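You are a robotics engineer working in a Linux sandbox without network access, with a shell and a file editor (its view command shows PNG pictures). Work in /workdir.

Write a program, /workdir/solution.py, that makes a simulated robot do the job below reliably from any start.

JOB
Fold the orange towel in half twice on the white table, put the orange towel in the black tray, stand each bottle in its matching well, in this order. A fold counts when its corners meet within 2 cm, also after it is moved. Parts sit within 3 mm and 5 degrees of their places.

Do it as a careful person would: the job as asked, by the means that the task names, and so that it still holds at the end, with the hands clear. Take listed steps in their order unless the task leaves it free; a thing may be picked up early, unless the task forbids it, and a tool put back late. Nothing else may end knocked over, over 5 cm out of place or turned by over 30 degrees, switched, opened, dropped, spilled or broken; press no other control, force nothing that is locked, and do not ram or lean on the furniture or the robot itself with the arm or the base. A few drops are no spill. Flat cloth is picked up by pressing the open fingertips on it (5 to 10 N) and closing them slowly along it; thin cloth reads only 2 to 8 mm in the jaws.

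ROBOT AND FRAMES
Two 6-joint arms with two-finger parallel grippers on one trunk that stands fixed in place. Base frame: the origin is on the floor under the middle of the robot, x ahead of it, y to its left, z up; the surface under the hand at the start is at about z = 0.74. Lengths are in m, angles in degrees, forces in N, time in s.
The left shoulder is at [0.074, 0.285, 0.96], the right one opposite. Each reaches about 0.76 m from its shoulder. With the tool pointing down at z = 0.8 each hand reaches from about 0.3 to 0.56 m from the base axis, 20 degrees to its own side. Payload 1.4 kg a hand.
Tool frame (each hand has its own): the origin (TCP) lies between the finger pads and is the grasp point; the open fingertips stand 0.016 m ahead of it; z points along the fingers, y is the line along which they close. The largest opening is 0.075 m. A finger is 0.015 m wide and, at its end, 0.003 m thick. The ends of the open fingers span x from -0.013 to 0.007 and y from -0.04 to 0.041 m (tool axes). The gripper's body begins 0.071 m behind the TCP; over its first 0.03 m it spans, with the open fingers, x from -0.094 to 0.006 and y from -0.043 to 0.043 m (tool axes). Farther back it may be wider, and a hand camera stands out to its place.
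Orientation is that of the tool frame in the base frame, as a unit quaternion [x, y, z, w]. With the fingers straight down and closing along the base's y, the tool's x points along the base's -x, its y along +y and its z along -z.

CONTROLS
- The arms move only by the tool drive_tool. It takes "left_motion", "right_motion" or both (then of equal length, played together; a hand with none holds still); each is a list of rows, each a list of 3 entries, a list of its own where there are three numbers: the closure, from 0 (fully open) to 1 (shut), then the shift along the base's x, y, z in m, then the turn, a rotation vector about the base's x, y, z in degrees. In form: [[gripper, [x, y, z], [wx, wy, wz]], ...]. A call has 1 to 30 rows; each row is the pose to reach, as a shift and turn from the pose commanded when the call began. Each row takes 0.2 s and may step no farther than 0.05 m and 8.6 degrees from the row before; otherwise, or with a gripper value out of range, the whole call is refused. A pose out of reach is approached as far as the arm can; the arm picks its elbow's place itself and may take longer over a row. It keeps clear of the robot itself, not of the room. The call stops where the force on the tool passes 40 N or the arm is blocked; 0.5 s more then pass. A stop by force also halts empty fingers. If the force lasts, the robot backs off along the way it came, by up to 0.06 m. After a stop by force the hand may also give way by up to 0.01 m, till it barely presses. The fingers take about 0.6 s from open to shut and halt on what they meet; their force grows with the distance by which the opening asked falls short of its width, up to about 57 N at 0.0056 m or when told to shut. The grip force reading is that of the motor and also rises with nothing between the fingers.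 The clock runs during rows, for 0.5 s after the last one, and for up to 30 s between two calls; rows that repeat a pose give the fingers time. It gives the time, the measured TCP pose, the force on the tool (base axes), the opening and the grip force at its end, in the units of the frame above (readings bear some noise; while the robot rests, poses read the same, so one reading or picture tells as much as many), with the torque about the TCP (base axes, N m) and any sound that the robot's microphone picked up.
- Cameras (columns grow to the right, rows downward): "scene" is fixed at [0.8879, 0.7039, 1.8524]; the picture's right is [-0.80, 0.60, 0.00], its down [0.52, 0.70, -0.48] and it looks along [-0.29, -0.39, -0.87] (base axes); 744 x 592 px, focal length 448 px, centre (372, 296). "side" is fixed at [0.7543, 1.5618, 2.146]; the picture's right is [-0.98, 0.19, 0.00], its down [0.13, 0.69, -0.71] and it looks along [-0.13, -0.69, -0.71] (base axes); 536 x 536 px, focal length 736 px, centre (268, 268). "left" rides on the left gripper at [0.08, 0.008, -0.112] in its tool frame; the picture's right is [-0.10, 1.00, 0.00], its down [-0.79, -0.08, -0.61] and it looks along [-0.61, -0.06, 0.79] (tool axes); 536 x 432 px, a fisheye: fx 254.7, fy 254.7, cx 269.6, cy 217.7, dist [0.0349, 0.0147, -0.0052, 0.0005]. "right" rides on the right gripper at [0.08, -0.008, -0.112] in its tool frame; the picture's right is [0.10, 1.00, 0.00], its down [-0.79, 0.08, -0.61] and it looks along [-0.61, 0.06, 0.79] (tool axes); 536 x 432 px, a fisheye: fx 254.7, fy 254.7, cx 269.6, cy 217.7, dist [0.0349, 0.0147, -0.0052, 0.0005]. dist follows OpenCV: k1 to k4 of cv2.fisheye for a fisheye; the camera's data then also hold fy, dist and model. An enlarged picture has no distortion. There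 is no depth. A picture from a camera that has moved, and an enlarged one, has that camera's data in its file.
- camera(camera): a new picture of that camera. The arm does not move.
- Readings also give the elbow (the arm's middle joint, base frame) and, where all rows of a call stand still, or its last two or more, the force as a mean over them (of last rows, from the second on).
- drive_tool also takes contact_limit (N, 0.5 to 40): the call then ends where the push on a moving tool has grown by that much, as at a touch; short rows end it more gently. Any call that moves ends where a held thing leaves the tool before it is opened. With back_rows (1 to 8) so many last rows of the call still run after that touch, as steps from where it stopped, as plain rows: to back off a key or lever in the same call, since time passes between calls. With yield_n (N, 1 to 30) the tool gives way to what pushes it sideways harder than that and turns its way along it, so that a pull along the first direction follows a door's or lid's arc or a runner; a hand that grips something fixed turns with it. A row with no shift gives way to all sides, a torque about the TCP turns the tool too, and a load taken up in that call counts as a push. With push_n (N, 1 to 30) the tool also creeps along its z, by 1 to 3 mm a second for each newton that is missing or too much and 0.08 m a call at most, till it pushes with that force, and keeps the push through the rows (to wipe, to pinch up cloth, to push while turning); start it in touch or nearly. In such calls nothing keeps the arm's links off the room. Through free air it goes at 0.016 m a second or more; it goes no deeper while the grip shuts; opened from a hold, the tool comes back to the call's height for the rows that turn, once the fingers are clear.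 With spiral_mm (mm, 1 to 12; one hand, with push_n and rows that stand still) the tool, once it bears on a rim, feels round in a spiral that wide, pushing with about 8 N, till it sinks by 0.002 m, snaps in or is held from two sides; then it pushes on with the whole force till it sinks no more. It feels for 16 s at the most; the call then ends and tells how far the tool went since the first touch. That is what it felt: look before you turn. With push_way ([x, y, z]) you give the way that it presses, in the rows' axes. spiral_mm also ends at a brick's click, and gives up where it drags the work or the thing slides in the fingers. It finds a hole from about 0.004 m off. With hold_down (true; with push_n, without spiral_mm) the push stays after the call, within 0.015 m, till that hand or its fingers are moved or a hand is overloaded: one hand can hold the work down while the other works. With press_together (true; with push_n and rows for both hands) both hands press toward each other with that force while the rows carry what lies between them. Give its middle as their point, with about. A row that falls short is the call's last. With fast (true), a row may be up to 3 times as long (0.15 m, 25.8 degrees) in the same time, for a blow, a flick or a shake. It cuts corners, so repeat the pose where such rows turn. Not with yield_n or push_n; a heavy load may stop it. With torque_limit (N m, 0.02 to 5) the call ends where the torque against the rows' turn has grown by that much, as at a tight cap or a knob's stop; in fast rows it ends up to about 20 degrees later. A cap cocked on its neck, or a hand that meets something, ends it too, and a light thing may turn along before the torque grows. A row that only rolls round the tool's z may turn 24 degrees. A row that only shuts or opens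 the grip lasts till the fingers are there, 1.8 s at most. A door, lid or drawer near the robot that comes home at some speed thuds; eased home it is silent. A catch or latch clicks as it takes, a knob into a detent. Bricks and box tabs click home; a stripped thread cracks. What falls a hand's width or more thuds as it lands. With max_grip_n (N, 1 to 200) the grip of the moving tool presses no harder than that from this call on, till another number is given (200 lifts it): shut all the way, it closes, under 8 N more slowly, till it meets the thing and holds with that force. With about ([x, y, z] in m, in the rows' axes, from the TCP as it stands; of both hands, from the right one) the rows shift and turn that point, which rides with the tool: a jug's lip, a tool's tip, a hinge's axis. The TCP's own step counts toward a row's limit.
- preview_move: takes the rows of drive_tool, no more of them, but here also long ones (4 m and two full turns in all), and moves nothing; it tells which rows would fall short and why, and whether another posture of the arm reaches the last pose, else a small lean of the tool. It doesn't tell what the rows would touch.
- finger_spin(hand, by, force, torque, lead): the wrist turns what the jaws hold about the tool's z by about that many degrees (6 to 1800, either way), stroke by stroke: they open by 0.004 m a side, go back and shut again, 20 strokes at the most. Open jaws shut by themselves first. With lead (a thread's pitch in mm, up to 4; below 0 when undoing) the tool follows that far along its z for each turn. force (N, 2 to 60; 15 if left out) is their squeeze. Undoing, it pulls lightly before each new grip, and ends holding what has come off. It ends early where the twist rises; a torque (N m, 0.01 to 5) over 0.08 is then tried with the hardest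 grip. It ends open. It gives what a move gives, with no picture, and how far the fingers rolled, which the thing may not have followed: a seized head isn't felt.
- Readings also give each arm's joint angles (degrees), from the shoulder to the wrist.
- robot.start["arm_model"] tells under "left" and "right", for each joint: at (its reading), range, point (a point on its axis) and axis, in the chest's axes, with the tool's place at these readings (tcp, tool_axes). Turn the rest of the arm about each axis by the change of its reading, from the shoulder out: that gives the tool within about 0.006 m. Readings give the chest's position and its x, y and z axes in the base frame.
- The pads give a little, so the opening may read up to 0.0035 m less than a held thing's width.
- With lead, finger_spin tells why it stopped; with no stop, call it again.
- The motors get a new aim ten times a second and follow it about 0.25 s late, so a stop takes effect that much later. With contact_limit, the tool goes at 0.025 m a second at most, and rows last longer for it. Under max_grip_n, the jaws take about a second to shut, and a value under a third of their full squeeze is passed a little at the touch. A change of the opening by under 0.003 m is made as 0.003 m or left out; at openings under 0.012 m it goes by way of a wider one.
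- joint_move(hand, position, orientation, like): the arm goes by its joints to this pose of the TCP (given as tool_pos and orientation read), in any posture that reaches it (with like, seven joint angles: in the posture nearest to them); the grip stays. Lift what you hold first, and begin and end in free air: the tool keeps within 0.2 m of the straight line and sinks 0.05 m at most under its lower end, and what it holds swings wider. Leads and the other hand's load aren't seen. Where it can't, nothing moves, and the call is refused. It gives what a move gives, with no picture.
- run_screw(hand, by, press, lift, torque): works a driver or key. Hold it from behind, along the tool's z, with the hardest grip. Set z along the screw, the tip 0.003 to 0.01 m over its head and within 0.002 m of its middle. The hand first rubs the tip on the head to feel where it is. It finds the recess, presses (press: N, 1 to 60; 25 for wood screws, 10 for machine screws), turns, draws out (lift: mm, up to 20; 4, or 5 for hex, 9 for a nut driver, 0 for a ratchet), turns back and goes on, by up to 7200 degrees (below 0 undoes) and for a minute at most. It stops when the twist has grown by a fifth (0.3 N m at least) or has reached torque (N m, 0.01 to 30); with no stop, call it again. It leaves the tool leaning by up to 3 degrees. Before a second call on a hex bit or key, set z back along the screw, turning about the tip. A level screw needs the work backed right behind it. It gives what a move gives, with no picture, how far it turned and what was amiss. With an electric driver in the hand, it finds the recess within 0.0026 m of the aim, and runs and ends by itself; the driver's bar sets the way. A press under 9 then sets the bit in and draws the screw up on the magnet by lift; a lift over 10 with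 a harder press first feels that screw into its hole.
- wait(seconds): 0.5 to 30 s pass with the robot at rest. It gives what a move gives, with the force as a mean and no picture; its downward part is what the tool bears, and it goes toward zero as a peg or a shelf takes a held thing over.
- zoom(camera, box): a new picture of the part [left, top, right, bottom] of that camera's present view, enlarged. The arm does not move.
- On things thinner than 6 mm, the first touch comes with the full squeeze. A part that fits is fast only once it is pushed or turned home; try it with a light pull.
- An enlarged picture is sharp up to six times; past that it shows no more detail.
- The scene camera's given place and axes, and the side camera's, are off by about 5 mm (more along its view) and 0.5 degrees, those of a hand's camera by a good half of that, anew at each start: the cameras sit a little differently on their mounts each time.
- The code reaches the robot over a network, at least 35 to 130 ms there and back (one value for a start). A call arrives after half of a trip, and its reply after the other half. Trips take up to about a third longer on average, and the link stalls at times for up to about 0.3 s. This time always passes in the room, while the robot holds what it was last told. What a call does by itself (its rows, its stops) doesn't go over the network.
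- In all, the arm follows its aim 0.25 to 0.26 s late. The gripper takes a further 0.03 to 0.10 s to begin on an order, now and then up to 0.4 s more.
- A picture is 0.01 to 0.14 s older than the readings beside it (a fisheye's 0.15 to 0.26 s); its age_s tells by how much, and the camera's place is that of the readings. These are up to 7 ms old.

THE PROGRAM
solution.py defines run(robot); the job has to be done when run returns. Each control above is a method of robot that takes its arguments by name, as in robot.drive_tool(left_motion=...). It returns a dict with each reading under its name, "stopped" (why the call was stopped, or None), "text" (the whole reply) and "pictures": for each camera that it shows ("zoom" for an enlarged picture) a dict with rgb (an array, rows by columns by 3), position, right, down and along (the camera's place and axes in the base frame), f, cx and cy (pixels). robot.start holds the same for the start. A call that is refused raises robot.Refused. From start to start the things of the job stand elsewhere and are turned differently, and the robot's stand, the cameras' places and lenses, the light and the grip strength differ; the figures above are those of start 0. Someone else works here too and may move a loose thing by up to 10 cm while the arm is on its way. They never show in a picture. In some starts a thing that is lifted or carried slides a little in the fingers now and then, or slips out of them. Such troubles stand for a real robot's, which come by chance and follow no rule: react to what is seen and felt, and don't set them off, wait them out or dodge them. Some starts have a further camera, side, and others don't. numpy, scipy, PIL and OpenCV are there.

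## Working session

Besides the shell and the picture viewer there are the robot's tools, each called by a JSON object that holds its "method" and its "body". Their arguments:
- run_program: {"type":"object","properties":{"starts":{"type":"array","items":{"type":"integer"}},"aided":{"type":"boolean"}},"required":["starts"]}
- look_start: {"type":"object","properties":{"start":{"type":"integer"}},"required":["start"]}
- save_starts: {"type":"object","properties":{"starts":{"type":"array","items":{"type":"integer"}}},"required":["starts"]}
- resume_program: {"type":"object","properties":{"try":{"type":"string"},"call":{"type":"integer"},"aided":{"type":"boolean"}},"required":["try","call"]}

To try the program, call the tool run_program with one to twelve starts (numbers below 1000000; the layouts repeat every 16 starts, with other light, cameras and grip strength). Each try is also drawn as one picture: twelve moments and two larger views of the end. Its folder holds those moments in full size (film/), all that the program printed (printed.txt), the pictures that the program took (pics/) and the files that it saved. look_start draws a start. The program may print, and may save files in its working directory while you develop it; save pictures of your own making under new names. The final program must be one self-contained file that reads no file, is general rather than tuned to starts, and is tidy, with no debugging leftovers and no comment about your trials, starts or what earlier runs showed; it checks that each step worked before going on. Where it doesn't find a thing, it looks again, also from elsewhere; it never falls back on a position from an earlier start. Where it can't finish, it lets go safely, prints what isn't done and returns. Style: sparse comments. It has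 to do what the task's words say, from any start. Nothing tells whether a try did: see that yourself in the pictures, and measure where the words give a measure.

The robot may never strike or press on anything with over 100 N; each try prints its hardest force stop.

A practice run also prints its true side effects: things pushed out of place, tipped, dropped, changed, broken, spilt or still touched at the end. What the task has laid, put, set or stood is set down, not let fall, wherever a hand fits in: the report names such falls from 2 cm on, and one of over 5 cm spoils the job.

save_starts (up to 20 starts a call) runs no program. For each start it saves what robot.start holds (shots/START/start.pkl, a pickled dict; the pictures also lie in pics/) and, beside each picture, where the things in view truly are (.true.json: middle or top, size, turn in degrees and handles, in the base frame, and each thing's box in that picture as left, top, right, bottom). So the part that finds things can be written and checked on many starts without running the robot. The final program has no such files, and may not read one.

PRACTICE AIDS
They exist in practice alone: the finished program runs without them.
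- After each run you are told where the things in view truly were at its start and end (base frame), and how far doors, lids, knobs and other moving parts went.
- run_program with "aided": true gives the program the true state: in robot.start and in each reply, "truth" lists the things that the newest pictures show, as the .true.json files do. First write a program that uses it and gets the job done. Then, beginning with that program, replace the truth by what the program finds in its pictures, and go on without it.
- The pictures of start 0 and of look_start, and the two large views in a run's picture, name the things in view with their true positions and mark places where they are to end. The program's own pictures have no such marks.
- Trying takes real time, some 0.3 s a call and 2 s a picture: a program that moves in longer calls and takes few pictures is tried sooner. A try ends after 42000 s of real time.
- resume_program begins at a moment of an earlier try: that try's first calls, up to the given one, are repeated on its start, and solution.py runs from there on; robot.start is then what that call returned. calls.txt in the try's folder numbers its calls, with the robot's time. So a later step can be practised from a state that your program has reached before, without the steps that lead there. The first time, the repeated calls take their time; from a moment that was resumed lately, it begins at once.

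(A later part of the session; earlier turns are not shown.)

```bash
cd /workdir && cat src/a_geometry.py src/b_view.py src/d_arm.py src/h_run.py
```

```text
"""Folds a towel twice, lays it in the tray and stands the bottles in their wells."""
import contextlib
import copy
import functools
import itertools
import math
from collections import namedtuple

import cv2
import numpy as np
from scipy.optimize import least_squares
from scipy.spatial.transform import Rotation as Rot

TABLE = 0.74
MAX_OPEN = 0.075
UP = np.array([0.0, 0.0, 1.0])
DOWN_POSE = np.diag([-1.0, 1.0, -1.0])
TIPS = np.array([0.0, 0.0, 0.016])
PLATE = np.array([0.163, 0.44, 0.885])
CAMERA = np.array([0.08, 0.0, -0.112])
FINGER = np.array([[0.004, 0, 0.016], [0.004, 0.003, 0.016], [-0.003, 0, 0.016], [0.006, 0.025, -0.05],
                   [0.006, 0.025, -0.065], [0.006, 0, -0.065], [-0.07, 0, -0.065]])


class Setback(Exception):
    """A step did not work out and has to be begun anew."""


def unit(v):
    v = np.asarray(v, float)
    return v / (np.linalg.norm(v, axis=-1, keepdims=True) + 1e-12)


def dist(a, b):
    return float(np.linalg.norm(np.asarray(a, float) - np.asarray(b, float)))


def at(xy, z):
    xy = np.asarray(xy, float)[..., :2]
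    return np.concatenate([xy, np.broadcast_to(z, xy.shape[:-1])[..., None]], -1)


def heading(v):
    return math.degrees(math.atan2(v[1], v[0]))


def way(deg):
    return np.stack([np.cos(np.radians(deg)), np.sin(np.radians(deg))], -1)


def wrap(deg, period=360.0):
    return (deg + period / 2) % period - period / 2


def turn(axis, deg):
    return cv2.Rodrigues(unit(axis) * math.radians(deg))[0]


def swing(a, b):
    """The least turn that takes one direction into another."""
    return turn(np.cross(a, b), math.degrees(math.atan2(np.linalg.norm(np.cross(a, b)), np.dot(a, b))))


def angle(r0, r1):
    return math.degrees(math.acos(np.clip((np.trace(r0.T @ r1) - 1) / 2, -1, 1)))


def lattice(low, high, cell):
    return np.stack(np.meshgrid(*(np.arange(a, b, cell) for a, b in zip(low, high))), -1)


def ramp(x, zero, one):
    return np.clip((x - zero) / (one - zero), 0, 1)


def tool_rot(yaw, tilt=0.0):
    """Fingers down, leaning by tilt towards yaw, closing level and across yaw."""
    return turn(UP, yaw) @ turn([0, 1, 0], -tilt) @ DOWN_POSE


def leaning(toward, deg):
    """Swings fingers that point down by deg towards a heading."""
    return turn(at(way(toward - 90), 0), deg)


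def plate_gap(points):
    """Distance of points from the plate that carries the arms."""
    return np.max([points[..., 0] - PLATE[0], np.abs(points[..., 1]) - PLATE[1], points[..., 2] - PLATE[2], 0.83 - points[..., 2]], 0)


def closure(width):
    return float(np.clip(1 - width / MAX_OPEN, 0, 1))


HUES = {'orange': (19, 11, 0.42), 'red': (358, 12, 0.38), 'yellow': (44, 13, 0.4), 'green': (125, 45, 0.26), 'blue': (220, 30, 0.3)}


def balance(rgb):
    """Colour of white in a picture, from its brighter, pale pixels."""
    p = rgb.reshape(-1, 3)[::5].astype(float)
    top = p.max(1)
    p = p[(p.min(1) > 0.55 * top) & (top < 250)]
    level = p.mean(1)
    return np.median(p[level >= np.percentile(level, 60)], 0)


class View:
    """A picture with its camera."""

    def __init__(self, pic, white):
        self.pos = np.array(pic['position'], float)
        self.rot = Rot.from_matrix(np.array([pic['right'], pic['down'], pic['along']], float).T).as_matrix()
        self.f, self.c = float(pic['f']), np.array([pic['cx'], pic['cy']], float) - 0.5
        self.k = np.array(pic['dist'], float) if pic.get('model') == 'fisheye' else None
        self.rgb = cv2.GaussianBlur((pic['rgb'] / white).astype(np.float32), (0, 0), 0.7 if self.k is not None else 1.2)
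        self.hsv = cv2.cvtColor(self.rgb, cv2.COLOR_RGB2HSV)
        rows, cols = self.rgb.shape[:2]
        self.clear = np.zeros((rows, cols), np.uint8)
        self.clear[2:-2, 2:-2] = 1
        if self.k is not None:
            self.clear[np.linalg.norm(lattice((0, 0), (cols, rows), 1) - self.c, axis=-1) > 1.08 * self.f] = 0
        self.field = self.clear.copy()

    def _bent(self, t):
        k = self.k
        return t * (1 + t * t * (k[0] + t * t * (k[1] + t * t * (k[2] + t * t * k[3]))))

    def project(self, points):
        p = (np.asarray(points, float) - self.pos) @ self.rot
        if self.k is None:
            return self.c + self.f * p[..., :2] / np.maximum(p[..., 2:], 1e-2)
        r = np.hypot(p[..., :1], p[..., 1:2]) + 1e-12
        return self.c + self.f * p[..., :2] / r * self._bent(np.minimum(np.arctan2(r, p[..., 2:]), 1.7))

    def hide(self, points, rim=0.02):
        """Marks the hull of these points as covered."""
        hull = cv2.convexHull(self.project(points).round().astype(np.int32))
        cv2.fillConvexPoly(self.clear, hull, 0)
        cv2.polylines(self.clear, [hull], True, 0, max(1, int(2 * rim * self.f)))

    def anew(self, bare=False):
        """The same picture with a mask of its own; a bare one has nothing marked as covered."""
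        view = copy.copy(self)
        view.clear = (self.field if bare else self.clear).copy()
        return view

    def pick(self, image, pixels):
        u = np.asarray(pixels, np.float32)
        flat = u.reshape(-1, u.shape[-2], 2)
        out = cv2.remap(image.astype(np.float32), flat[..., 0], flat[..., 1], cv2.INTER_LINEAR)
        return out.reshape(u.shape[:-1] + image.shape[2:])

    def sample(self, image, points):
        return self.pick(image, self.project(points))

    def tint(self, name):
        """How well each pixel matches a colour, from 0 to 1."""
        hue, colour, light = np.moveaxis(self.hsv, -1, 0)
        if name == 'black':
            return ramp(light, 0.42, 0.28) * ramp(colour * light, 0.16, 0.1)
        if name == 'white':
            return ramp(light, 0.3, 0.45) * ramp(colour, 0.36, 0.24)
        middle, span, vivid = HUES[name]
        return ramp(np.abs(wrap(hue - middle)), span + 2, span - 2) * ramp(colour, vivid - 0.08, vivid + 0.08) * ramp(light, 0.08, 0.16)

    def match(self, parts, places, least=0.7):
        """Score of a pattern at each place; a part is (weight, image, points as seen from the place)."""
        score = 0.0
        for weight, image, points in parts:
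            u = self.project(places[..., None, :] + points)
            seen = self.pick(self.clear, u)
            score = score + weight * (self.pick(image, u) * seen).sum(-1) / np.maximum(seen.sum(-1), least * seen.shape[-1])
        return score

    def fit(self, outline, spread):
        """Parameters that lay a model's lines on the picture's edges, and the share that found an edge.

        outline(parameters) lists (points, sign): the left of the line is brighter (1), darker (-1) or just other (0).
        """
        spread = np.asarray(spread, float)
        logs = np.log(self.rgb + 0.08)
        draws = np.random.default_rng(0).standard_normal((900, len(spread)))

        def trace(z):
            lines = [(self.project(points), sign) for points, sign in outline(z * spread)]
            return (np.concatenate([(u[1:] + u[:-1]) / 2 for u, _ in lines]),
                    np.concatenate([unit(np.diff(u, axis=0)) @ [[0, -1], [1, 0]] for u, _ in lines]),
                    np.concatenate([[sign] * (len(u) - 1) for u, sign in lines]))

        z, width = np.zeros(len(spread)), 1.2
        pixel = max(1.0, self.f / 450)
        for _ in range(2):
            u, normal, sign = trace(z)
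            slope = np.stack([((trace(z + 0.05 * e)[0] - u) * normal).sum(1) / 0.05 for e in np.eye(len(z))]) / pixel
            seen = self.pick(self.clear, u) > 0.99
            if seen.sum() < 10:
                return z * spread, 0.0
            u, normal, sign, slope = u[seen], normal[seen], sign[seen], slope[:, seen]
            reach = int(np.clip(2.5 * width * np.linalg.norm(slope, axis=0).max(), 6, 45))
            ticks = np.arange(-reach, reach + 0.1, 0.5)
            line = u[:, None] + pixel * ticks[:, None] * normal[:, None]
            step = pixel * normal[:, None]
            ahead, behind = self.pick(logs, line + step), self.pick(logs, line - step)
            change = np.where(sign[:, None] == 0, np.linalg.norm(ahead - behind, axis=-1),
                              sign[:, None] * (ahead.max(-1) - behind.max(-1)))
            edges = np.maximum(change, 0) / (np.abs(change) + 0.2) * self.pick(self.clear, line)
            mean, scatter = z.copy(), np.eye(len(z)) * width
            for _ in range(7):
                tries = mean + draws @ scatter
                shifts = (tries - z) @ slope
                blur = max(0.4, 0.3 * shifts.std(0).mean())
                soft = (edges[:, None] * np.exp(-0.5 * ((ticks[:, None] - ticks) / blur) ** 2)).max(-1)
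                found = soft[np.arange(len(u)), np.clip(np.round(2 * (shifts + reach)).astype(int), 0, len(ticks) - 1)]
                best = np.argsort(0.5 * (tries ** 2).sum(1) - 100 * found.mean(1))[:40]
                mean = tries[best].mean(0)
                scatter = 1.3 * np.linalg.cholesky(np.cov(tries[best].T).reshape(len(z), -1) + 1e-6 * np.eye(len(z))).T
            z, width = mean, 0.5
        return z * spread, float((found[best[0]] > 0.25).mean())


class Kinematics:
    """Closed-form reach of one arm, with lengths taken from the arm model."""

    def __init__(self, model, chest):
        p, axes = np.array(model['point']), np.array(model['axis'])
        self.base, self.height = p[0][:2] + chest[:2], p[1][2] + chest[2]
        self.offset = dist(p[1][:2], p[0][:2])
        self.upper, self.fore = dist(p[3], p[1]), dist(p[4], p[3])
        self.kink = model['at'][3] - math.degrees(math.acos(unit(p[3] - p[1]) @ unit(p[4] - p[3])))
        centre = p[6] + axes[6] * ((p[5] - p[6]) @ axes[6])
        self.wrist = dist(centre, p[4])
        self.centre = np.array(model['tool_axes']) @ (centre - np.array(model['tcp']))

    def angles(self, pos, rot):
        """The six joints' angles for a pose, in radians, and how far the arm could still stretch."""
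        w = pos + rot @ self.centre
        slew = math.atan2(w[1] - self.base[1], w[0] - self.base[0])
        c, s = math.cos(slew), math.sin(slew)
        x, y, z = (np.array([[c, s, 0], [-s, c, 0], [0, 0, 1]]) @ rot).T
        pitch = math.atan2(z[0], z[2]) % (2 * math.pi)
        out = math.hypot(w[0] - self.base[0], w[1] - self.base[1]) - self.offset - self.wrist * math.sin(pitch)
        up = w[2] - self.height - self.wrist * math.cos(pitch)
        span = math.hypot(out, up)
        bend = math.acos(max(-1, min(1, (span ** 2 - self.upper ** 2 - self.fore ** 2) / (2 * self.upper * self.fore))))
        shoulder = math.atan2(out, up) - math.atan2(self.fore * math.sin(bend), self.upper + self.fore * math.cos(bend))
        roll = -math.atan2(*(v[0] * math.cos(pitch) - v[2] * math.sin(pitch) for v in (y, x)))
        side = -math.atan2(z[1], math.hypot(z[0], z[2]))
        return np.array([slew, shoulder, bend, pitch - shoulder - bend, side, roll]), self.upper + self.fore - span

    def pose(self, angles):
        links, slopes = np.array([self.upper, self.fore, self.wrist]), np.cumsum(angles[1:4])
        slew = cv2.Rodrigues(UP * angles[0])[0]
        rot = slew
        for axis in ([0, slopes[2], 0.0], [angles[4], 0, 0.0], [0.0, 0, angles[5]]):
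            rot = rot @ cv2.Rodrigues(np.array(axis))[0]
        w = slew @ [self.offset + links @ np.sin(slopes), 0, self.height + links @ np.cos(slopes)]
        return w + [*self.base, 0] - rot @ self.centre, rot

    def offset_pose(self, pos, rot, offsets):
        """The pose that results when the joints stand off by so much."""
        angles = self.angles(pos, rot)[0]
        moved, turned = self.pose(angles + offsets)
        return pos + moved - self.pose(angles)[0], turned

    def margin(self, pos, rot, offsets, most_roll):
        """Room left to the nearest limit, in degrees or, for the stretch, millimetres."""
        angles, stretch = self.angles(pos, rot)
        slew, shoulder, bend, wrist, side, roll = np.degrees(angles - offsets)
        return min(1000 * stretch, 170 - bend - self.kink, 88 - abs(wrist - self.kink), 88 - abs(side), most_roll - abs(roll),
                   118 - shoulder, shoulder + 60, 120 - abs(slew))


def between(a, b, t):
    """A pose between two; the hand turns about the vertical the way that faces away from the robot."""
    first, last = (Rot.from_matrix(pose[1] @ DOWN_POSE).as_euler('YXZ') for pose in (a, b))
    if angle(a[1], b[1]) < 60:
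        rot = Rot.from_rotvec(Rot.from_matrix(b[1] @ a[1].T).as_rotvec() * t).as_matrix() @ a[1]
    else:
        rot = Rot.from_euler('YXZ', first + (last - first) * t).as_matrix() @ DOWN_POSE
    return a[0] + (b[0] - a[0]) * t, rot


class Arm:
    """One arm: keeps the commanded pose, turns paths into rows and looks through the hand's camera."""

    def __init__(self, rig, hand):
        self.rig, self.hand = rig, hand
        start = rig.robot.start
        self.kin = Kinematics(start['arm_model'][hand], np.array(start['chest position']))
        self.white, self.floor = balance(start['pictures'][hand]['rgb']), TABLE
        self.offsets, self.mount, self.calibrated = np.zeros(6), np.zeros(3), 0.85
        self.aim, self.aim_rot, self.grip = self.pos, self.rot, closure(self.width)

    def true(self, pos, rot, sign=1):
        """A pose as read with the joints' offsets taken out or, with sign -1, the other way round."""
        return self.kin.offset_pose(pos, rot, sign * self.offsets)

    def correct(self, offsets):
        aim = self.true(self.aim, self.aim_rot, -1)
        self.offsets = offsets
        self.aim, self.aim_rot = self.true(*aim)

    def margin(self, pos, rot, most_roll=124):
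        return self.kin.margin(pos, rot, self.offsets, most_roll)

    @property
    def read(self):
        last = self.rig.last
        return np.array(last[self.hand + '_tool_pos'], float), Rot.from_quat(last[self.hand + '_orientation']).as_matrix()

    @property
    def pos(self):
        return self.true(*self.read)[0]

    @property
    def rot(self):
        return self.true(*self.read)[1]

    @property
    def width(self):
        return float(self.rig.last[self.hand + '_width'])

    @property
    def force(self):
        return np.array(self.rig.last[self.hand + '_contact_force'], float)

    @property
    def tips(self):
        return self.pos + self.rot @ TIPS

    @property
    def lowest(self):
        return self.tips[2] - abs(self.rot[2, 1]) * self.width / 2

    def radial(self, point):
        return heading(point[:2] - self.kin.base)

    def eased(self, point, rot, need=16, about=TIPS):
        """The pose that puts a point of the tool here, leaned and rolled no more than the reach asks for."""
        best = (-1e9, None)
        for deg in sorted(range(-30, 80, 2), key=abs):
            lean = leaning(self.radial(point), deg) @ rot
            roll = math.degrees(self.kin.angles(point - lean @ about, lean)[0][5] - self.offsets[5])
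            lean = lean @ turn(UP, np.clip(roll, -116, 116) - roll)
            pos = point - lean @ about
            best = max(best, (self.margin(pos, lean, 134) - 0.02 * abs(deg), (pos, lean)), key=lambda b: b[0])
            if best[0] > need:
                break
        return best[1]

    def steps(self, path, step=0.04, count=None):
        """Poses one row apart along a path of (position, rotation)."""
        poses, a = [], (self.aim, self.aim_rot)
        for b in path:
            n = count or max(1, math.ceil(dist(a[0], b[0]) / step - 1e-6), math.ceil(angle(a[1], b[1]) / 7.4))
            while True:
                leg = [between(a, b, i / n) for i in range(n + 1)]
                if max(angle(u[1], v[1]) for u, v in zip(leg, leg[1:])) <= 7.5:
                    break
                n += 1
            poses, a = poses + leg[1:], b
        return poses

    def rows(self, poses):
        origin, turned = self.true(self.aim, self.aim_rot, -1)
        return [[float(grip), (pos - origin).tolist(), Rot.from_matrix(rot @ turned.T).as_rotvec(degrees=True).tolist()]
                for grip, (pos, rot) in zip(np.broadcast_to(self.grip, len(poses)), (self.true(*pose, -1) for pose in poses))]

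    def follow(self, path, step=0.04, **options):
        return self.rig.play({self: self.steps(path, step)}, **options)

    def shift(self, by, step=0.02, **options):
        return self.follow([(self.aim + by, self.aim_rot)], step, **options)

    def nudge(self, by, turned=np.eye(3), rise=0.02):
        """Corrects the pose by coming at it anew from above and from one side, so that the joints' friction always acts alike."""
        aim, rot = self.aim + by, turned @ self.aim_rot
        out = at(aim[:2] - self.kin.base, 0)
        aside = 0.01 * (np.cross(UP, out) - out)
        return self.follow([(aim + UP * rise + aside, rot), (aim + UP * rise * 0.6, rot), (aim, rot)], 0.012)

    def travel(self, pos, rot, width=None):
        """Goes to a pose by way of a height that is clear of all things."""
        if width is not None:
            self.grip = closure(width)
        a, b = (self.aim, self.aim_rot), (pos, rot)
        if dist(a[0][:2], b[0][:2]) > 0.03 or angle(a[1], b[1]) > 25:
            corners = [a] + [(at(p, max(p[2], TABLE + 0.17 + 0.06 * abs(r[2, 0]))), r) for p, r in (a, b)] + [b]
        else:
            corners = [a, b]
        path = []
        for u, v in zip(corners, corners[1:]):
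            n = math.ceil(max(dist(u[0], v[0]) / 0.04, angle(u[1], v[1]) / 6.5) - 1e-3)
            path += [self.eased(*between(u, v, (i + 1) / n), 10, np.zeros(3)) for i in range(n)]
        return self.follow(path[:-1] + [b], 0.044)

    def open(self, width, rows=2, **options):
        self.grip = closure(width)
        return self.rig.play({self: [(self.aim, self.aim_rot)] * rows}, **options)

    def shut_along(self, poses, lead, **options):
        """Shuts the fingers evenly along these poses; they are told to be shut some rows before the last."""
        self.grip = np.minimum(np.linspace(self.grip, 1 + (1 - self.grip) * lead / (len(poses) - lead), len(poses) + 1)[1:], 1)
        arrived = self.rig.play({self: poses}, **options)
        self.grip = 1.0 if arrived else closure(self.width)
        return arrived

    def look(self, box=None, rest=True):
        if rest:
            self.rig.wait()
        robot = self.rig.robot
        pic = robot.zoom(camera=self.hand, box=box)['pictures']['zoom'] if box else robot.camera(camera=self.hand)['pictures'][self.hand]
        view, (pos, rot) = View(pic, self.white), self.read
        view.pos, view.rot = self.pos + self.rot @ ((view.pos - pos) @ rot + self.mount), self.rot @ rot.T @ view.rot
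        if not box and self.width > 0.055 and self.calibrated < 0.95:
            self.calibrate(view)
        hide_hand(view, self.pos, self.rot, self.width)
        hide_plate(view)
        return view

    @staticmethod
    def coverage(points, pos, rot):
        """The share of these points that the camera sees past the fingers from a pose."""
        rays = unit((points - pos) @ rot - CAMERA)
        ahead = np.degrees(np.arctan2(-rays[:, 0], rays[:, 2]))
        return (ramp(ahead, -10, -4) * ramp(ahead, np.where(np.abs(rays[:, 1]) < 0.17, 48, 32), 26) * (np.abs(rays[:, 1]) < 0.7)).mean()

    def overlook(self, points):
        """Looks at these points from where the camera best takes them in."""
        middle, best = points.mean(0), (-1e9, None)
        for back, z, tilt, spin in itertools.product(np.arange(-0.06, 0.31, 0.03), np.arange(0.93, 1.14, 0.025),
                                                     range(0, 46, 5), (0, -30, 30)):
            out = self.radial(middle)
            pos, rot = at(middle[:2] - back * way(out), z), leaning(out, tilt) @ tool_rot(out + spin)
            if pos[0] < 0.2 or self.margin(pos, rot) < 12:
                continue
            eye = pos + rot @ CAMERA - middle
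            slant = math.degrees(math.acos(unit(eye)[2]))
            score = self.coverage(points, pos, rot) - 0.003 * slant - 0.2 * np.linalg.norm(eye) - 0.0003 * abs(spin)
            best = max(best, (score, (pos, rot)), key=lambda b: b[0])
        self.travel(*best[1], MAX_OPEN)
        return self.look()

    def vantages(self, points, count):
        """Poses that all have these points in view and differ as much as they can."""
        draws, poses = np.random.default_rng(0).uniform(-1, 1, (3000, 6)), []
        for x, y, z, spin, ahead, aside in draws:
            pos = at(points.mean(0)[:2] + [0.17 * x - 0.05, 0.28 * y], 1.01 + 0.08 * z)
            out = self.radial(pos)
            rot = leaning(out, 20 + 25 * ahead) @ leaning(out + 90, 25 * aside) @ tool_rot(out + 70 * spin)
            if pos[0] > 0.23 and self.margin(pos, rot) > 14:
                poses.append((self.coverage(points, pos, rot), pos, rot))
        poses = [pose[1:] for pose in sorted(poses, key=lambda pose: -pose[0])[:40]]
        angles = np.array([self.kin.angles(*pose)[0] for pose in poses]) * [1, 1, 1, 1, 1, 0.3]
        chosen = [0]
        while len(chosen) < count:
            chosen.append(np.linalg.norm(angles[:, None] - angles[chosen], axis=-1).min(1).argmax())
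        return [poses[i] for i in chosen]

    def calibrate(self, view):
        """Measures how the camera sits on its mount from the outline of the open fingers."""
        corners = np.array([[-0.0186, 0.0228], [0.0022, 0.0043], [0.0019, 0.0014], [-0.0074, 0.0013], [-0.0327, 0.0062]])
        edge = np.concatenate([np.linspace(a, b, 4, endpoint=False) for a, b in zip(corners, corners[1:])])
        edge, pos, rot = at(edge + [0, self.width / 2], TIPS[2]), self.pos, self.rot
        x, found = view.fit(lambda x: [(pos + (e + at(x, 0)) @ rot.T, 1) for e in (edge[::-1], edge * [1, -1, 1])], [0.003, 0.003])
        if found > self.calibrated:
            self.mount, self.calibrated = self.mount - at(x, 0), found
            view.pos = view.pos - rot @ at(x, 0)
            LOG('mount', self.hand, 1000 * self.mount, found)

    def park(self):
        side = math.copysign(1, self.kin.base[1])
        self.travel(*self.eased(np.array([0.28, 0.42 * side, 0.98]), tool_rot(20 * side)), MAX_OPEN)


class Rig:
    """Both arms and the latest readings."""

    def __init__(self, robot):
        self.robot, self.last = robot, robot.start
        self.left, self.right = Arm(self, 'left'), Arm(self, 'right')

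    def play(self, plans, **options):
        """Runs poses on one or both arms; tells whether they got there."""
        n = max(len(poses) for poses in plans.values())
        for i in range(0, n, 30):
            parts = {arm: (poses + poses[-1:] * n)[i:min(n, i + 30)] for arm, poses in plans.items()}
            self.last = self.robot.drive_tool(**options, **{arm.hand + '_motion': arm.rows(poses) for arm, poses in parts.items()})
            arrived, short = not self.last['stopped'], 'out of reach' in self.last['text']
            for arm, poses in parts.items():
                arm.aim, arm.aim_rot = poses[-1]
                astray = dist(arm.pos, arm.aim) > (0.012 if short else 0.045) or angle(arm.rot, arm.aim_rot) > (3 if short else 12)
                LOG('call', arm, astray)
                if astray or self.last['stopped']:
                    arm.aim, arm.aim_rot, arrived = arm.pos, arm.rot, False
            if not arrived:
                return False
        return True

    def together(self, paths, step=0.03, **options):
        """Moves both arms through paths of equally many legs, leg by leg in step."""
        plans, start = {arm: [] for arm in paths}, {arm: (arm.aim, arm.aim_rot) for arm in paths}
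        for legs in zip(*paths.values()):
            n = max(len(arm.steps([leg], step)) for arm, leg in zip(paths, legs))
            for arm, leg in zip(paths, legs):
                plans[arm] += arm.steps([leg], count=n)
                arm.aim, arm.aim_rot = leg
        for arm in paths:
            arm.aim, arm.aim_rot = start[arm]
        return self.play(plans, **options)

    def wait(self):
        self.last = self.robot.wait(seconds=0.5)


def find_tray(arm, known=None):
    """Looks for the tray where it was last seen, else all over the table."""
    middle = known.middle[:2] if known else np.array([0.4, -0.1])
    for shift in ([0, 0], [0, 0.06], [0.08, 0], [-0.08, 0], [0, -0.1], [0.1, 0.1], [-0.08, 0.1]):
        view = arm.overlook(at(middle + shift + box_rim(TRAY_HALF + (0 if known else 0.03), 3), TABLE + RIM / 2))
        tray = Tray.find(view, known and known.colours)
        if tray:
            return Tray(at(tray.middle, TABLE + RIM), heading(tray.rot[:, 0]), tray.colours)
    raise Setback('the tray is not to be seen')


def true_arms(rig):
    """Finds the offsets of both arms' joints from several views of the tray, and gives the tray."""
    arms, sights = [rig.right, rig.left], []
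    rig.left.park()
    tray = find_tray(rig.right)

    def misfit(x):
        level, rows = turn(UP, x[14]), [x[:12] / 0.03, x[14:] / 2]
        for i, read, middle, rot in sights:
            pos, turned = arms[i].kin.offset_pose(*read, x[6 * i:6 * i + 6])
            rows += [(pos + turned @ middle - at(x[12:14], TABLE + RIM)) / 0.003,
                     cv2.Rodrigues(turned @ rot @ level.T)[0].ravel() / [0.01, 0.01, 0.005]]
        return np.concatenate(rows)

    x = np.concatenate([np.zeros(12), tray.middle[:2], [0.0]])
    for i, arm in enumerate(arms):
        for pose in arm.vantages(at(tray.middle[:2] + box_rim(TRAY_HALF, 3), TABLE + RIM), 5):
            arm.travel(*pose, MAX_OPEN)
            seen = Tray.find(arm.look(), tray.colours)
            LOG('tray', arm.hand, seen and 1000 * seen.middle, seen and Rot.from_matrix(seen.rot).as_rotvec(degrees=True))
            if seen:
                sights.append((i, arm.read, (seen.middle - arm.pos) @ arm.rot, arm.rot.T @ seen.rot))
                x = least_squares(misfit, x, loss='soft_l1', f_scale=2).x
                arm.correct(x[6 * i:6 * i + 6])
        arm.park()
    rig.right.correct(x[:6])
    tray = Tray(at(x[12:14], TABLE + RIM), x[14], tray.colours)
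    LOG('offsets', np.degrees(x[:6]), np.degrees(x[6:12]), 1000 * x[12:14], x[14], np.abs(misfit(x)).mean())
    LOG('keep', rig, tray)
    return tray


def run(robot):
    rig, undone = Rig(robot), ['fold the towel and put it in the tray', 'stand the bottles in their wells']
    try:
        towel = TowelJob(rig, true_arms(rig))
        if towel.work():
            del undone[0]
            LOG('stage', 'bottles')
            undone = [f'stand the {colour} bottle in its well' for colour in BottleJob(rig, towel.tray).stand_all()]
    except Setback as setback:
        print('Stopped:', setback)
    for arm in (rig.right, rig.left):
        arm.park()
    print('Not done: ' + '; '.join(undone) if undone else 'Done.')
```

```bash
cd /workdir && cat dev/dbg2.py dev/mk.sh dev/s_tw.py dev/s_f1.py dev/s_f3.py dev/s_st.py dev/p.py dev/sum.py dev/snaps.sh dev/sn.sh dev/last.sh
```

```text
import os, pickle, traceback
np.set_printoptions(precision=4, suppress=True, linewidth=200)
_log = open('log.txt', 'a', buffering=1)
_state = {'t': 0, 'calls': 0, 'pic': 0, 'marks': []}


def rig_force(arm):
    return arm.rig.last[arm.hand + '_contact_force']


def stack(C):
    M = (1000 * C).round().astype(int)
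    print('   raw', M.tolist(), file=_log)
    if max(dist(p, q) for p in C for q in C) > 0.3 and np.ptp(C[:, 0]) > np.ptp(C[:, 1]):
        M = M[np.argsort(M[:, 0])]
        return [v.tolist() for pair in (M[:2], M[2:]) for pair in [pair[np.argsort(pair[:, 2])]] for v in (pair[0], pair[1] - pair[0])]
    if max(dist(p, q) for p in C for q in C) < 0.1:
        M = M[np.argsort(M[:, 2])]
        return ('ALL', round(1000 * max(dist(p[:2], q[:2]) for p in C for q in C)), M[0].tolist(), (M[1:] - M[0]).tolist())
    M = M[np.argsort(M[:, 1])]
    out = []
    for pair in (M[:2], M[2:]):
        pair = pair[np.argsort(pair[:, 2])]
        out += [pair[0].tolist(), (pair[1] - pair[0]).tolist()]
    return out


NAMES = {'green': 'wax', 'yellow': 'compound', 'blue': 'sealant', 'red': 'polish', 'white': 'glaze'}


def true_of(name):
    return next((t for t in _state.get('all', []) if t['name'] == name and 'centre' in t), None)


def _fmt(a):
    if isinstance(a, Bottle):
        t = true_of(NAMES[a.colour] + ' bottle')
        return f'foot {_fmt(1000 * a.foot)} err {t and _fmt(1000 * (a.point(a.height / 2) - t["centre"]))}'
    if isinstance(a, (float, np.floating)):
        return f'{a:.4f}'
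    if isinstance(a, np.ndarray) and a.size and np.abs(a).max() > 1.5:
        return str(a.round(1))
    if isinstance(a, (list, tuple)):
        return '(' + ' '.join(_fmt(b) for b in a) + ')'
    return str(a)


def LOG(tag, *a):
    if tag == 'call':
        arm, astray = a
        known = ('time', 'left_', 'right_', 'chest', 'left joints', 'right joints', 'stops so far')
        ex = ' | '.join(l for l in arm.rig.last['text'].split('\n') if not l.startswith(known))
        if not (ex or astray):
            return
        a = (arm.hand, 'astray' if astray else '', 1000 * (arm.pos - arm.aim), round(angle(arm.rot, arm.aim_rot), 1), ex[:160])
    if tag in ('shape', 'pull'):
        _state['marks'].append((_state['pic'], tag, (a[0].rim, a[0].hidden, [tuple(c) for c in a[0].corners]) if tag == 'shape' else (a[0][1], tuple(a[0][2]), a[0][3])))
        pickle.dump(_state['marks'], open('marks.pkl', 'wb'))
        a = (a[0].area / SIDE ** 2, a[0].hidden.mean(), _state.get('towel')) if tag == 'shape' else (a[0][0], a[0][1], a[0][2].tip, a[0][2].clean, a[0][3])
    if tag == 'keep':
        rig, tray = a
        pickle.dump(({x.hand: (x.offsets, x.mount) for x in (rig.left, rig.right)}, vars(tray)), open(f'/workdir/dev/starts/{start_no()}_cal.pkl', 'wb'))
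        return
    if tag == 'hang' and not _state.get('hang'):
        return
    if tag in ('snap', 'hang'):
        tag = 'snap'
        if not _state.get('aided'):
            return
        rig, P, half = a
        if 'scene' not in _state:
            _state['scene'] = View(rig.robot.start['pictures']['scene'], 255.0)
        v = _state['scene']
        c, h = v.project(P), half * v.f / ((P - v.pos) @ v.rot[:, 2])
        H, W = v.rgb.shape[:2]
        rig.robot.zoom(camera='scene', box=[int(max(0, c[0] - h * W / H)), int(max(0, c[1] - h)), int(min(W, c[0] + h * W / H)), int(min(H, c[1] + h))])
        C = _state.get('corners')
        a = () if C is None else stack(C)
    if tag == 'stub':
        arm, out = a
        seen = tip_near(arm.look(), arm.tips[:2], out, arm.tips[2] + 0.003, 0.04)
        C = _state['corners']
        a = (arm.hand, None if seen is None else 1000 * (seen - arm.tips[:2]), 1000 * (C[np.linalg.norm(C - arm.tips, axis=1).argmin()] - arm.tips))
    if tag == 'landed':
        if not _state.get('close'):
            return
        for arm in (a[0].left, a[0].right)[:3 - len(a)]:
            arm.look([150, 110, 390, 303])
        a = [round(arm.lowest - arm.floor, 4) for arm in (a[0].left, a[0].right)]
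    if tag == 'sight':
        b, t = true_of(NAMES[a[-1]] + ' bottle'), true_of('black tray')
        if b and t:
            well = np.array(t['centre']) + turn(UP, t['yaw'] + 90) @ [(a[-2] - 2) * WELL_PITCH, WELL_ROW, 0.015]
            a = (*a[:-2], 'true', 1000 * (well - at(b['centre'], b['foot_top_z'][0])), b['tilt'])
    if tag == 'placed':
        b, t = true_of(NAMES[a[1]] + ' bottle'), true_of('black tray')
        a = (a[1], b and (b['centre'], b['tilt']), t and (t['centre'], t['yaw']))
    if tag == 'truth':
        a = (*a, _state.get('towel'))
    print(f"[{_state['calls']} p{_state['pic']}]", tag, *map(_fmt, a), file=_log)


class Proxy:
    def __init__(self, robot):
        self._r, self.Refused = robot, robot.Refused
        self.start = robot.start
        _state['aided'] = 'truth' in self.start
        if self.start['time'] > 0.1:
            self.start.update(robot.wait(seconds=0.5))
            _state['aided'] = True
            self.start.update(pickle.load(open(f'/workdir/dev/starts/{start_no()}.pkl', 'rb')))
        else:
            os.makedirs('/workdir/dev/starts', exist_ok=True)
            pickle.dump({k: self.start[k] for k in ('arm_model', 'pictures')}, open(f'/workdir/dev/starts/{start_no()}.pkl', 'wb'))

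    def __getattr__(self, name):
        def call(**k):
            r = getattr(self._r, name)(**k)
            _state['calls'] += 1
            _state['t'] = r.get('time', _state['t'])
            if name in ('camera', 'zoom'):
                _state['pic'] += 1
                _state['all'] = r.get('truth', [])
                for t in r.get('truth', []):
                    if t['name'] == 'orange towel' and 'own_corners' in t:
                        _state['corners'] = np.array(t['own_corners'])
                        _state['towel'] = (1000 * _state['corners'][:, :2]).round().astype(int).tolist(), t['lies_open']
            return r
        return call


def start_no():
    return int(os.getcwd().split('start')[-1].split('_')[0])


def resumed(robot):
    rig = Rig(robot)
    arms, tray = pickle.load(open(f'/workdir/dev/starts/{start_no()}_cal.pkl', 'rb'))
    for arm in (rig.left, rig.right):
        arm.offsets, arm.mount = arms[arm.hand]
        arm.aim, arm.aim_rot = arm.pos, arm.rot
    t = Tray(tray['middle'], 0)
    vars(t).update(tray)
    return rig, t


_run = run


def run(robot):
    try:
        globals().get('stage', _run)(Proxy(robot))
        LOG('end', _state['t'])
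    except Exception:
        LOG('crash', traceback.format_exc())
exec(open('/workdir/dev/x_new.py').read())
#!/bin/bash
# mk.sh [stage] : dev build (with dev/s_STAGE.py as entry) ; mk.sh final : the program without logging
cd /workdir
if [ "$1" = final ]; then
  cat src/[a-h]_*.py | grep -v '^ *LOG(' > solution.py
else
  cat src/[a-h]_*.py dev/dbg2.py > solution.py
  [ -n "$1" ] && cat dev/s_$1.py >> solution.py
fi
python3 -m py_compile solution.py && rm -rf __pycache__ && wc -l solution.py


def stage(robot):
    rig, tray = resumed(robot) if robot.start['time'] > 0.1 else (None, None)
    if rig is None:
        rig = Rig(robot)
        tray = true_arms(rig)
    job = TowelJob(rig, tray)
    try:
        for step in (job.fold_across, job.fold_along, job.stow):
            LOG('stage', step.__name__)
            step()
    except Setback as setback:
        LOG('setback', setback)


def stage(robot):
    rig, tray = resumed(robot) if robot.start['time'] > 0.1 else (None, None)
    if rig is None:
        rig = Rig(robot)
        tray = true_arms(rig)
    job = TowelJob(rig, tray)
    LOG('stage', 'fold_across')
    job.fold_across()
    LOG('stage', 'fold_along')
    job.measure(SIDE)
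exec(open('/workdir/dev/var.py').read())


def stage(robot):
    rig, tray = resumed(robot)
    job = TowelJob(rig, tray)
    job.middle = np.array([0.53, job.low[1] + 0.09])
    LOG('stage', 'fold_along')
    job.fold_along()
    LOG('stage', 'stow')
    job.measure(SIDE / 2)


def side_view(arm, middle):
    arm.travel(*arm.eased(at(middle + [0, 0.11], TABLE + 0.06), tool_rot(-90, 15)), MAX_OPEN)
    arm.look([100, 60, 440, 260])



def stage(robot):
    rig, tray = resumed(robot)
    job = TowelJob(rig, tray)
    job.middle = np.array([max(job.brink + 0.14, 0.41), job.low[1] - 0.02]) + [-SIDE / 4, SIDE / 4]
    LOG('stage', 'stow')
    job.stow()
# p.py cols width RUN:START n n a-b ... : montage of pictures by ordinal
exec(open('/workdir/dev/off.py').read())
ims=[]
for a in sys.argv[3:]:
    if ':' in a: P,name=pics(a),a; continue
    r=[int(v) for v in a.split('-')]
    for n in range(r[0],min(r[-1]+1,len(P))):
        im=np.ascontiguousarray(cv2.imread(P[n])[...,::-1]); w=int(sys.argv[2])
        im=cv2.resize(im,(w,im.shape[0]*w//im.shape[1]),interpolation=cv2.INTER_AREA)
        cv2.putText(im,f'{name} p{n}',(3,14),0,.5,(0,255,255),1); ims.append(im)
save(ims,int(sys.argv[1]))
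# sum.py RUN [maxlines] [starts]: one line per stage
import sys,glob,re
run=sys.argv[1]; mx=int(sys.argv[2]) if len(sys.argv)>2 else 12
for d in sorted(glob.glob(f'/workdir/runs/{run}_start*'),key=lambda d:int(d.split('start')[-1])):
    if len(sys.argv)>3 and d.split('start')[-1] not in sys.argv[3:]: continue
    print('==',d.split('/')[-1]); out=[]; cur=None
    for l in open(d+'/log.txt'):
        m=re.match(r'\[(\d+) p(\d+)\] (\w+) ?(.*)',l)
        if not m:
            if re.match(r'\w+(Error|Refused)',l): out.append([l.strip()[:150]])
            continue
        c,p,tag,rest=m.groups()
        if tag=='stage': cur=[f'{c}/p{p} {rest}:']; out.append(cur)
        elif cur is None: continue
        elif tag=='shape': cur.append(rest.split()[-1].strip(')')[2:4])
        elif tag=='pull': cur.append(rest.split()[1])
        elif tag=='setback': cur.append(f'!{c} '+rest.replace('the ','')[:26]+';')
        elif tag=='press': cur.append('slide')
        elif tag=='plan': cur.append(rest.split()[0][0]+('' if 'True' in rest else '*'))
        elif tag=='oblong': cur.append(re.sub(r'0\.(\d\d\d)\d',r'\1',rest.rsplit('.',1)[0]))
        elif tag=='snap' and '[' not in rest and rest: last=rest
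        if cur and tag=='oblong': cur.append('@')
        if cur and tag=='stowed': cur.append('@'); cur[-1]=last
        if cur and tag=='snap' and cur[-1]=='@': cur[-1]=rest
    for o in out[:mx]: print(' ',' '.join(o)[:int(__import__('os').environ.get('W',230))])
#!/bin/bash
# snaps.sh RUN cols width FROMSTAGE i,j,k starts... : chosen snaps (counted from a stage, negative from the next) of several starts
run=$1; cols=$2; w=$3; st=$4; idx=$5; shift 5; args=""
for s in "$@"; do args="$args $run:$s $(python3 - <<P
import re
L=open('/workdir/runs/${run}_start$s/log.txt').read().split('stage $st')[1].split('] stage ')[0]
n=re.findall(r' p(\d+)\] snap',L)
print(*[n[i] for i in ($idx,) if -len(n)<=i<len(n)])
P
)"; done
python3 /workdir/dev/p.py $cols $w $args
#!/bin/bash
# sn.sh cols width [from] : the snaps of the newest run
d=$(ls -d /workdir/runs/[0-9]* | sort -V | tail -1); r=$(basename $d | sed 's/_start/:/')
python3 /workdir/dev/p.py $1 $2 $r $(grep '\] snap' $d/log.txt | sed 's/.* p\([0-9]*\)\].*/\1/' | tail -n +${3:-1})
#!/bin/bash
# last.sh [pattern] : log of the newest run
d=$(ls -d /workdir/runs/[0-9]* | sort -V | tail -1); echo $d; grep -E "${1:-.}" $d/log.txt | grep -v '^    [~a-z]' | sed 's/\b0\.\([0-9][0-9][0-9][0-9]\)/.\1/g; s/\.0000//g' | cut -c1-${W:-140} | tail -n ${N:-40}
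```

```bash
cd /workdir && cat dev/x_new.py dev/var.py; for s in 3 5; do echo == $s; grep -A40 'stage fold1' runs/078_start$s/log.txt | cut -c1-170 | head -32; done
```

```text
def ridge(arm, target, rot, width, locate=None, within=0.003, force=8):
    drop = abs(rot[2, 1]) * width / 2
    pose = lambda xy, z: (at(xy, z + drop) - rot @ TIPS, rot)
    arm.travel(*arm.eased(at(target, TABLE + 0.1), rot), width)
    arm.follow([pose(target, TABLE + 0.05)], 0.03)
    if locate:
        seen = locate(arm.look(), TABLE)
        LOG('hover', arm.hand, None if seen is None else 1000 * (seen - target))
        target = target if seen is None else seen
    give = float(np.clip(0.06 * dist(target, arm.kin.base) ** 2, 0.005, 0.012))
    aim, deep = target + (arm.aim - arm.pos)[:2], TABLE - give
    for attempt in range(4):
        arm.follow([pose(aim, deep + 0.04)], 0.02)
        arm.follow([pose(aim, deep)], 0.008)
        arm.floor = arm.lowest - 0.004
        seen = locate(arm.look(), arm.floor) if locate else None
        target = target if seen is None else seen
        miss = target - arm.tips[:2]
        LOG('touch', arm.hand, 'floor', arm.floor, 'miss', 1000 * miss, seen is None, rig_force(arm))
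        if attempt == 3 or np.linalg.norm(miss) < within and arm.lowest - deep > give / 2:
            break
        aim, deep = aim + miss, min(arm.lowest - give, TABLE - give / 2)
        arm.shift(UP * (arm.lowest + 0.025 - deep))
    for _ in range(3):
        if arm.force[2] > force:
            break
        deep, before = deep - 0.004, arm.lowest
        arm.follow([pose(aim, deep)])
        if before - arm.lowest < 0.0015:
            break
    tips = arm.tips
    arm.grip = 1.0
    arm.rig.play({arm: [pose(aim, deep - share * drop) for share in (0.1, 0.35, 0.6, 0.85, 1, 1, 1)]}, max_grip_n=40)
    LOG('closed', 1000 * (arm.tips - tips))
    arm.follow([pose(aim, arm.floor + 0.02 - drop)], 0.02)
    LOG('held', arm.hand, arm.width)
    return target


def snap(rig, xy, z=0.77, half=0.2):
    LOG('snap', rig, at(xy, z), half)

== 3
[169 p33] stage fold1
[174 p34] hover right [1.2 3.2]
[178 p35] touch right floor 0.7501 miss [ 11.7 -23.7] False (-4.4000 -6.3000 6.3000)
[183 p36] touch right floor 0.7529 miss [  3.7 -10.3] False (-2.0000 -1.5000 4.1000)
[188 p37] touch right floor 0.7500 miss [3.4 3.8] True (-0.2000 -0.7000 3.4000)
[193 p38] touch right floor 0.7500 miss [0.7253 0.73  ] True (-0.5000 -1.1000 4.0000)
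[195 p38] shut right [-3.1  2.4  0.1] (-2.4000 -1.6000 4.6000)
[196 p38] held right 0.0000
[196 p38] setback the fingers did not catch the towel
[203 p39] hover right [0.9 6.6]
[207 p40] touch right floor 0.7506 miss [ 14.  -24.5] False (-1.5000 -2.2000 6.0000)
[212 p41] touch right floor 0.7531 miss [  5.1 -12.6] False (-0.8000 -1.0000 3.4000)
[217 p42] touch right floor 0.7502 miss [2.8 5.7] True (-2.3000 -2.1000 2.8000)
[222 p43] touch right floor 0.7501 miss [-0.9444  0.0286] True (-1.3000 -1.9000 3.7000)
[224 p43] shut right [-2.5  1.8 -0.5] (-1.3000 -2.8000 4.7000)
[225 p43] held right 0.0000
[225 p43] setback the fingers did not catch the towel
[232 p44] hover right [2.9 5.5]
[236 p45] touch right floor 0.7505 miss [ 11.8 -23.4] False (-0.8000 -2.5000 5.2000)
[241 p46] touch right floor 0.7527 miss [  2.2 -11.3] False (-1.4000 -2.1000 3.9000)
[246 p47] touch right floor 0.7501 miss [3.5 4. ] True (-0.3000 -0.3000 3.5000)
[251 p48] touch right floor 0.7499 miss [0.7857 1.0879] True (-2.8000 -4.0000 4.3000)
[253 p48] shut right [-0.9127  0.953   0.5134] (-2.3000 -2.7000 5.4000)
[254 p48] held right 0.0000
[254 p48] setback the fingers did not catch the towel
[257 p48] setback the fingers did not catch the towel
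[257 p48] end 373.4000
== 5
[119 p26] stage fold1
[124 p27] hover right [  7.7 -12.4]
[128 p28] touch right floor 0.7510 miss [-0.2 -5.3] False (-0.7000 -1.0000 8.2000)
[133 p29] touch right floor 0.7515 miss [ 1.1393 -0.8316] False (-1.8000 -0.5000 4.1000)
[135 p29] shut right [-2.   2.8  0.2] (-1.0000 -1.6000 5.1000)
[136 p29] held right 0.0000
[136 p29] setback the fingers did not catch the towel
[143 p30] hover right [ 17.9 -14.1]
[147 p31] touch right floor 0.7511 miss [-2.2 -6.1] False (-0.4000 1.1000 7.8000)
[152 p32] touch right floor 0.7512 miss [-0.3517 -1.0971] False (-0.1000 0.9000 5.5000)
[154 p32] shut right [ 0.   2.8 -0.1] (-1.5000 -0.9000 5.8000)
[155 p32] held right 0.0000
[155 p32] setback the fingers did not catch the towel
[162 p33] hover right [ 23.6 -16.3]
[166 p34] touch right floor 0.7510 miss [-1.2 -6.3] False (-1.8000 -0.7000 7.0000)
[171 p35] touch right floor 0.7511 miss [-0.3133 -0.2143] False (0.7000 1.5000 4.5000)
[173 p35] shut right [ 0.8  1.9 -0.1] (-1.4000 -0.9000 5.1000)
[174 p35] held right 0.0000
[174 p35] setback the fingers did not catch the towel
[177 p35] setback the fingers did not catch the towel
[177 p35] end 290.2000
```

```bash
cd /workdir && python3 dev/p.py 4 400 078:3 34 35 36 38 078:5 27 28 29 30
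```

```text
(no output)
```

View /tmp/m.png

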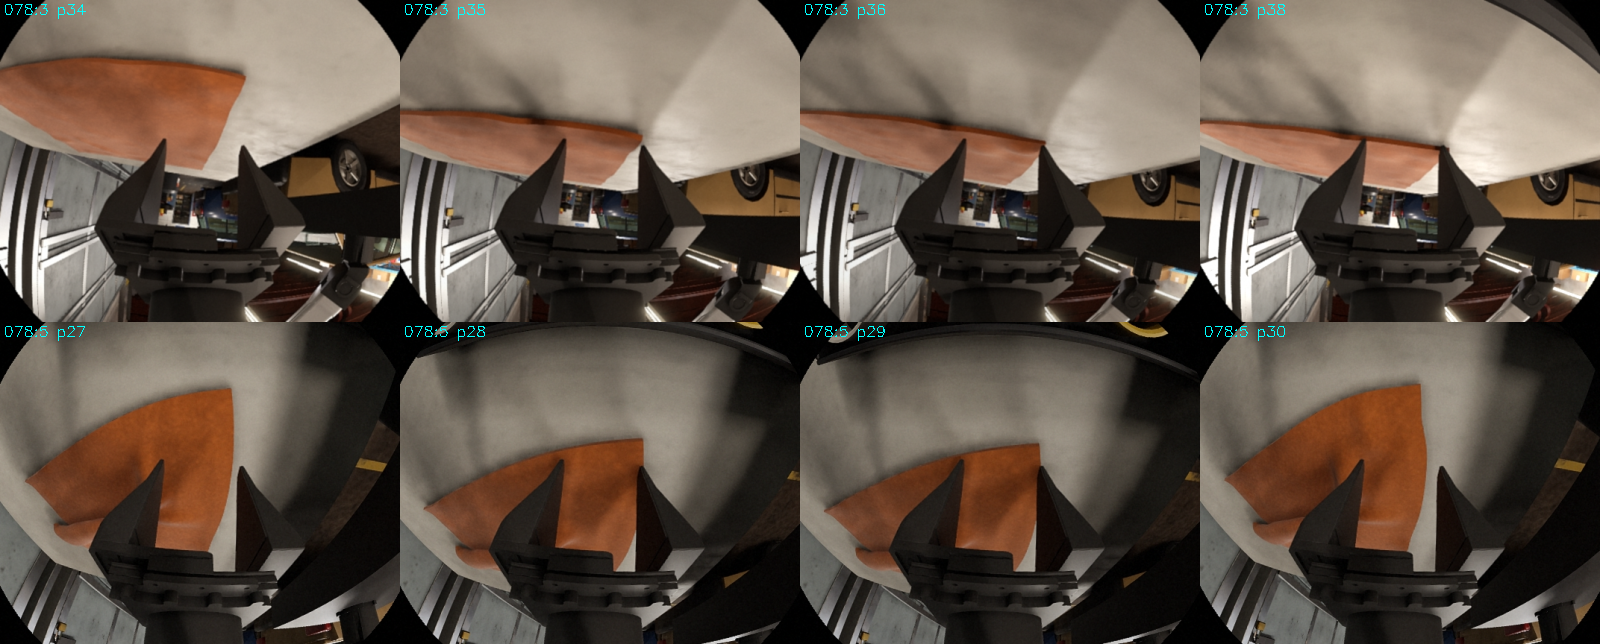

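```bash
cd /workdir && for s in 0 8; do echo == $s; grep -A60 'stage fold1' runs/078_start$s/log.txt | grep -v raw | cut -c1-150 | head -30; done; dev/snaps.sh 078 4 400 fold1 0,1,2,3 0 8
```

```text
== 0
[81 p20] stage fold1
[86 p21] hover right [-2.3  4.2]
[90 p22] touch right floor 0.7463 miss [ 1.4 -5.9] False (-1.1000 -0.4000 6.5000)
[95 p23] touch right floor 0.7490 miss [-2.1 -1. ] False (-0.8000 0.0000 5.5000)
[97 p23] call right  [ 4.1  6.  23. ] 1.4000 stopped in row 8 (right hand): the held thing left the tool; the commanded pose is now the measured one
[97 p23] shut right [5.  5.4 4.8] (-2.7000 -4.7000 0.7000)
[98 p23] held right 0.0092
[98 p23] setback the fingers did not catch the towel
[105 p24] hover right [-3.9  5.7]
[109 p25] touch right floor 0.7465 miss [ 1.8 -6.6] False (1.4000 1.6000 6.9000)
[114 p26] touch right floor 0.7467 miss [ 0.806  -0.8531] False (-2.0000 -1.5000 5.3000)
[116 p26] shut right [7.8 7.1 3.3] (-3.2000 -5.9000 8.2000)
[117 p26] held right 0.0063
[121 p27] hover left [-16.3  -4.1]
[125 p28] touch left floor 0.7408 miss [-1.8  0.9] True (-2.3000 0.9000 4.4000)
[127 p28] shut left [10.6 -0.3  2.4] (-1.3000 0.7000 6.8000)
[128 p28] held left 0.0120
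[128 p28] insets (0.0252 0.0227) 0.3384
[129 p29] snap (569 281 744) (-224 -189 26) (597 488 753) (-293 -71 13)
[132 p30] snap (385 84 744) (-152 4 204) (403 437 747) (-160 -11 196)
[135 p31] lower right [0.42   0.0797] (([0.3935 0.0855] 1.0000))
[137 p32] lower left [0.42   0.4367] (([0.4034 0.4396] 1.0000))
[137 p32] edge 0.3542 88.4122
[141 p33] lower right [ 2.3 -3. ] [-1.1 -4.6  0. ]
[143 p34] lower left [3.7 0.6] [ 6.1  4.2 -4.6]
[144 p34] tips ([-48.   16.4  15.9] [-53.5 -35.   13.3])
[145 p35] snap (397 90 744) (-56 -13 26) (403 437 746) (-52 -15 10)
[148 p36] snap (396 89 744) (-64 11 10) (409 435 746) (-1 -19 7)
[150 p36] stage fold_along
[156 p38] shape 0.4459 0.0000 (((409 434) (408 416) (353 99) (407 92)) 0.4800)
== 8
[105 p24] stage fold1
[110 p25] hover right [-2.8 11.4]
[114 p26] touch right floor 0.7523 miss [ -5.3 -21. ] False (-1.3000 -2.1000 4.5000)
[119 p27] touch right floor 0.7495 miss [9.4 7.7] False (-1.9000 -1.7000 2.7000)
[124 p28] touch right floor 0.7495 miss [-4.   1.8] False (-1.5000 -1.6000 3.5000)
[129 p29] touch right floor 0.7497 miss [-3.  -0.1] False (-1.7000 -4.1000 3.8000)
[131 p29] shut right [6.4 5.7 1.1] (-0.4000 -1.6000 3.9000)
[132 p29] held right 0.0062
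[136 p30] hover left [-13.2   4.3]
[140 p31] touch left floor 0.7414 miss [1.6 0.7] False (-0.9000 -0.4000 4.1000)
[142 p31] shut left [7.1 2.4 2.5] (-1.5000 -0.9000 6.4000)
[143 p31] held left 0.0055
[143 p31] insets (0.0242 0.0215) 0.3430
[144 p32] snap (668 284 743) (-277 -84 19) (614 636 748) (-289 -102 14)
[147 p33] snap (423 188 743) (-154 -6 203) (460 540 749) (-186 -13 189)
[150 p34] lower right [0.4374 0.1822] (([0.4211 0.1877] 1.0000))
[152 p35] lower left [0.4374 0.5392] (([0.4517 0.5417] 1.0000))
[152 p35] edge 0.3554 85.0547
[156 p36] lower right [ 0.7 -7.2] [-2.4 -7.9 -7.1]
[158 p37] lower left [1.0818 0.8776] [ 1.2  6.4 -0.8]
[159 p37] tips ([-46.1  21.8  19.2] [-57.4 -32.7  14.6])
[160 p38] snap (425 188 743) (-40 -16 22) (459 540 749) (-55 -17 8)
[163 p39] snap (425 188 743) (-98 19 14) (459 540 749) (-4 -19 2)
[165 p39] stage fold_along
[171 p41] shape 0.4432 0.0000 (((334 203) (425 188) (459 539) (456 520)) 0.4600)
[171 p41] oblong (0.1772 0.3633) 0.8774 87.7915
[172 p42] snap (425 188 743) (-91 15 13) (456 520 749) (3 19 0)
[174 p42] press [ 0.3 -0.2  5.8] (0.1000 0.8000 7.5000)
[183 p44] shape 0.4524 0.0000 (((691 246) (717 338) (375 370) (393 366)) 0.4600)
[183 p44] oblong (0.1792 0.3638) 0.8845 85.4306
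```

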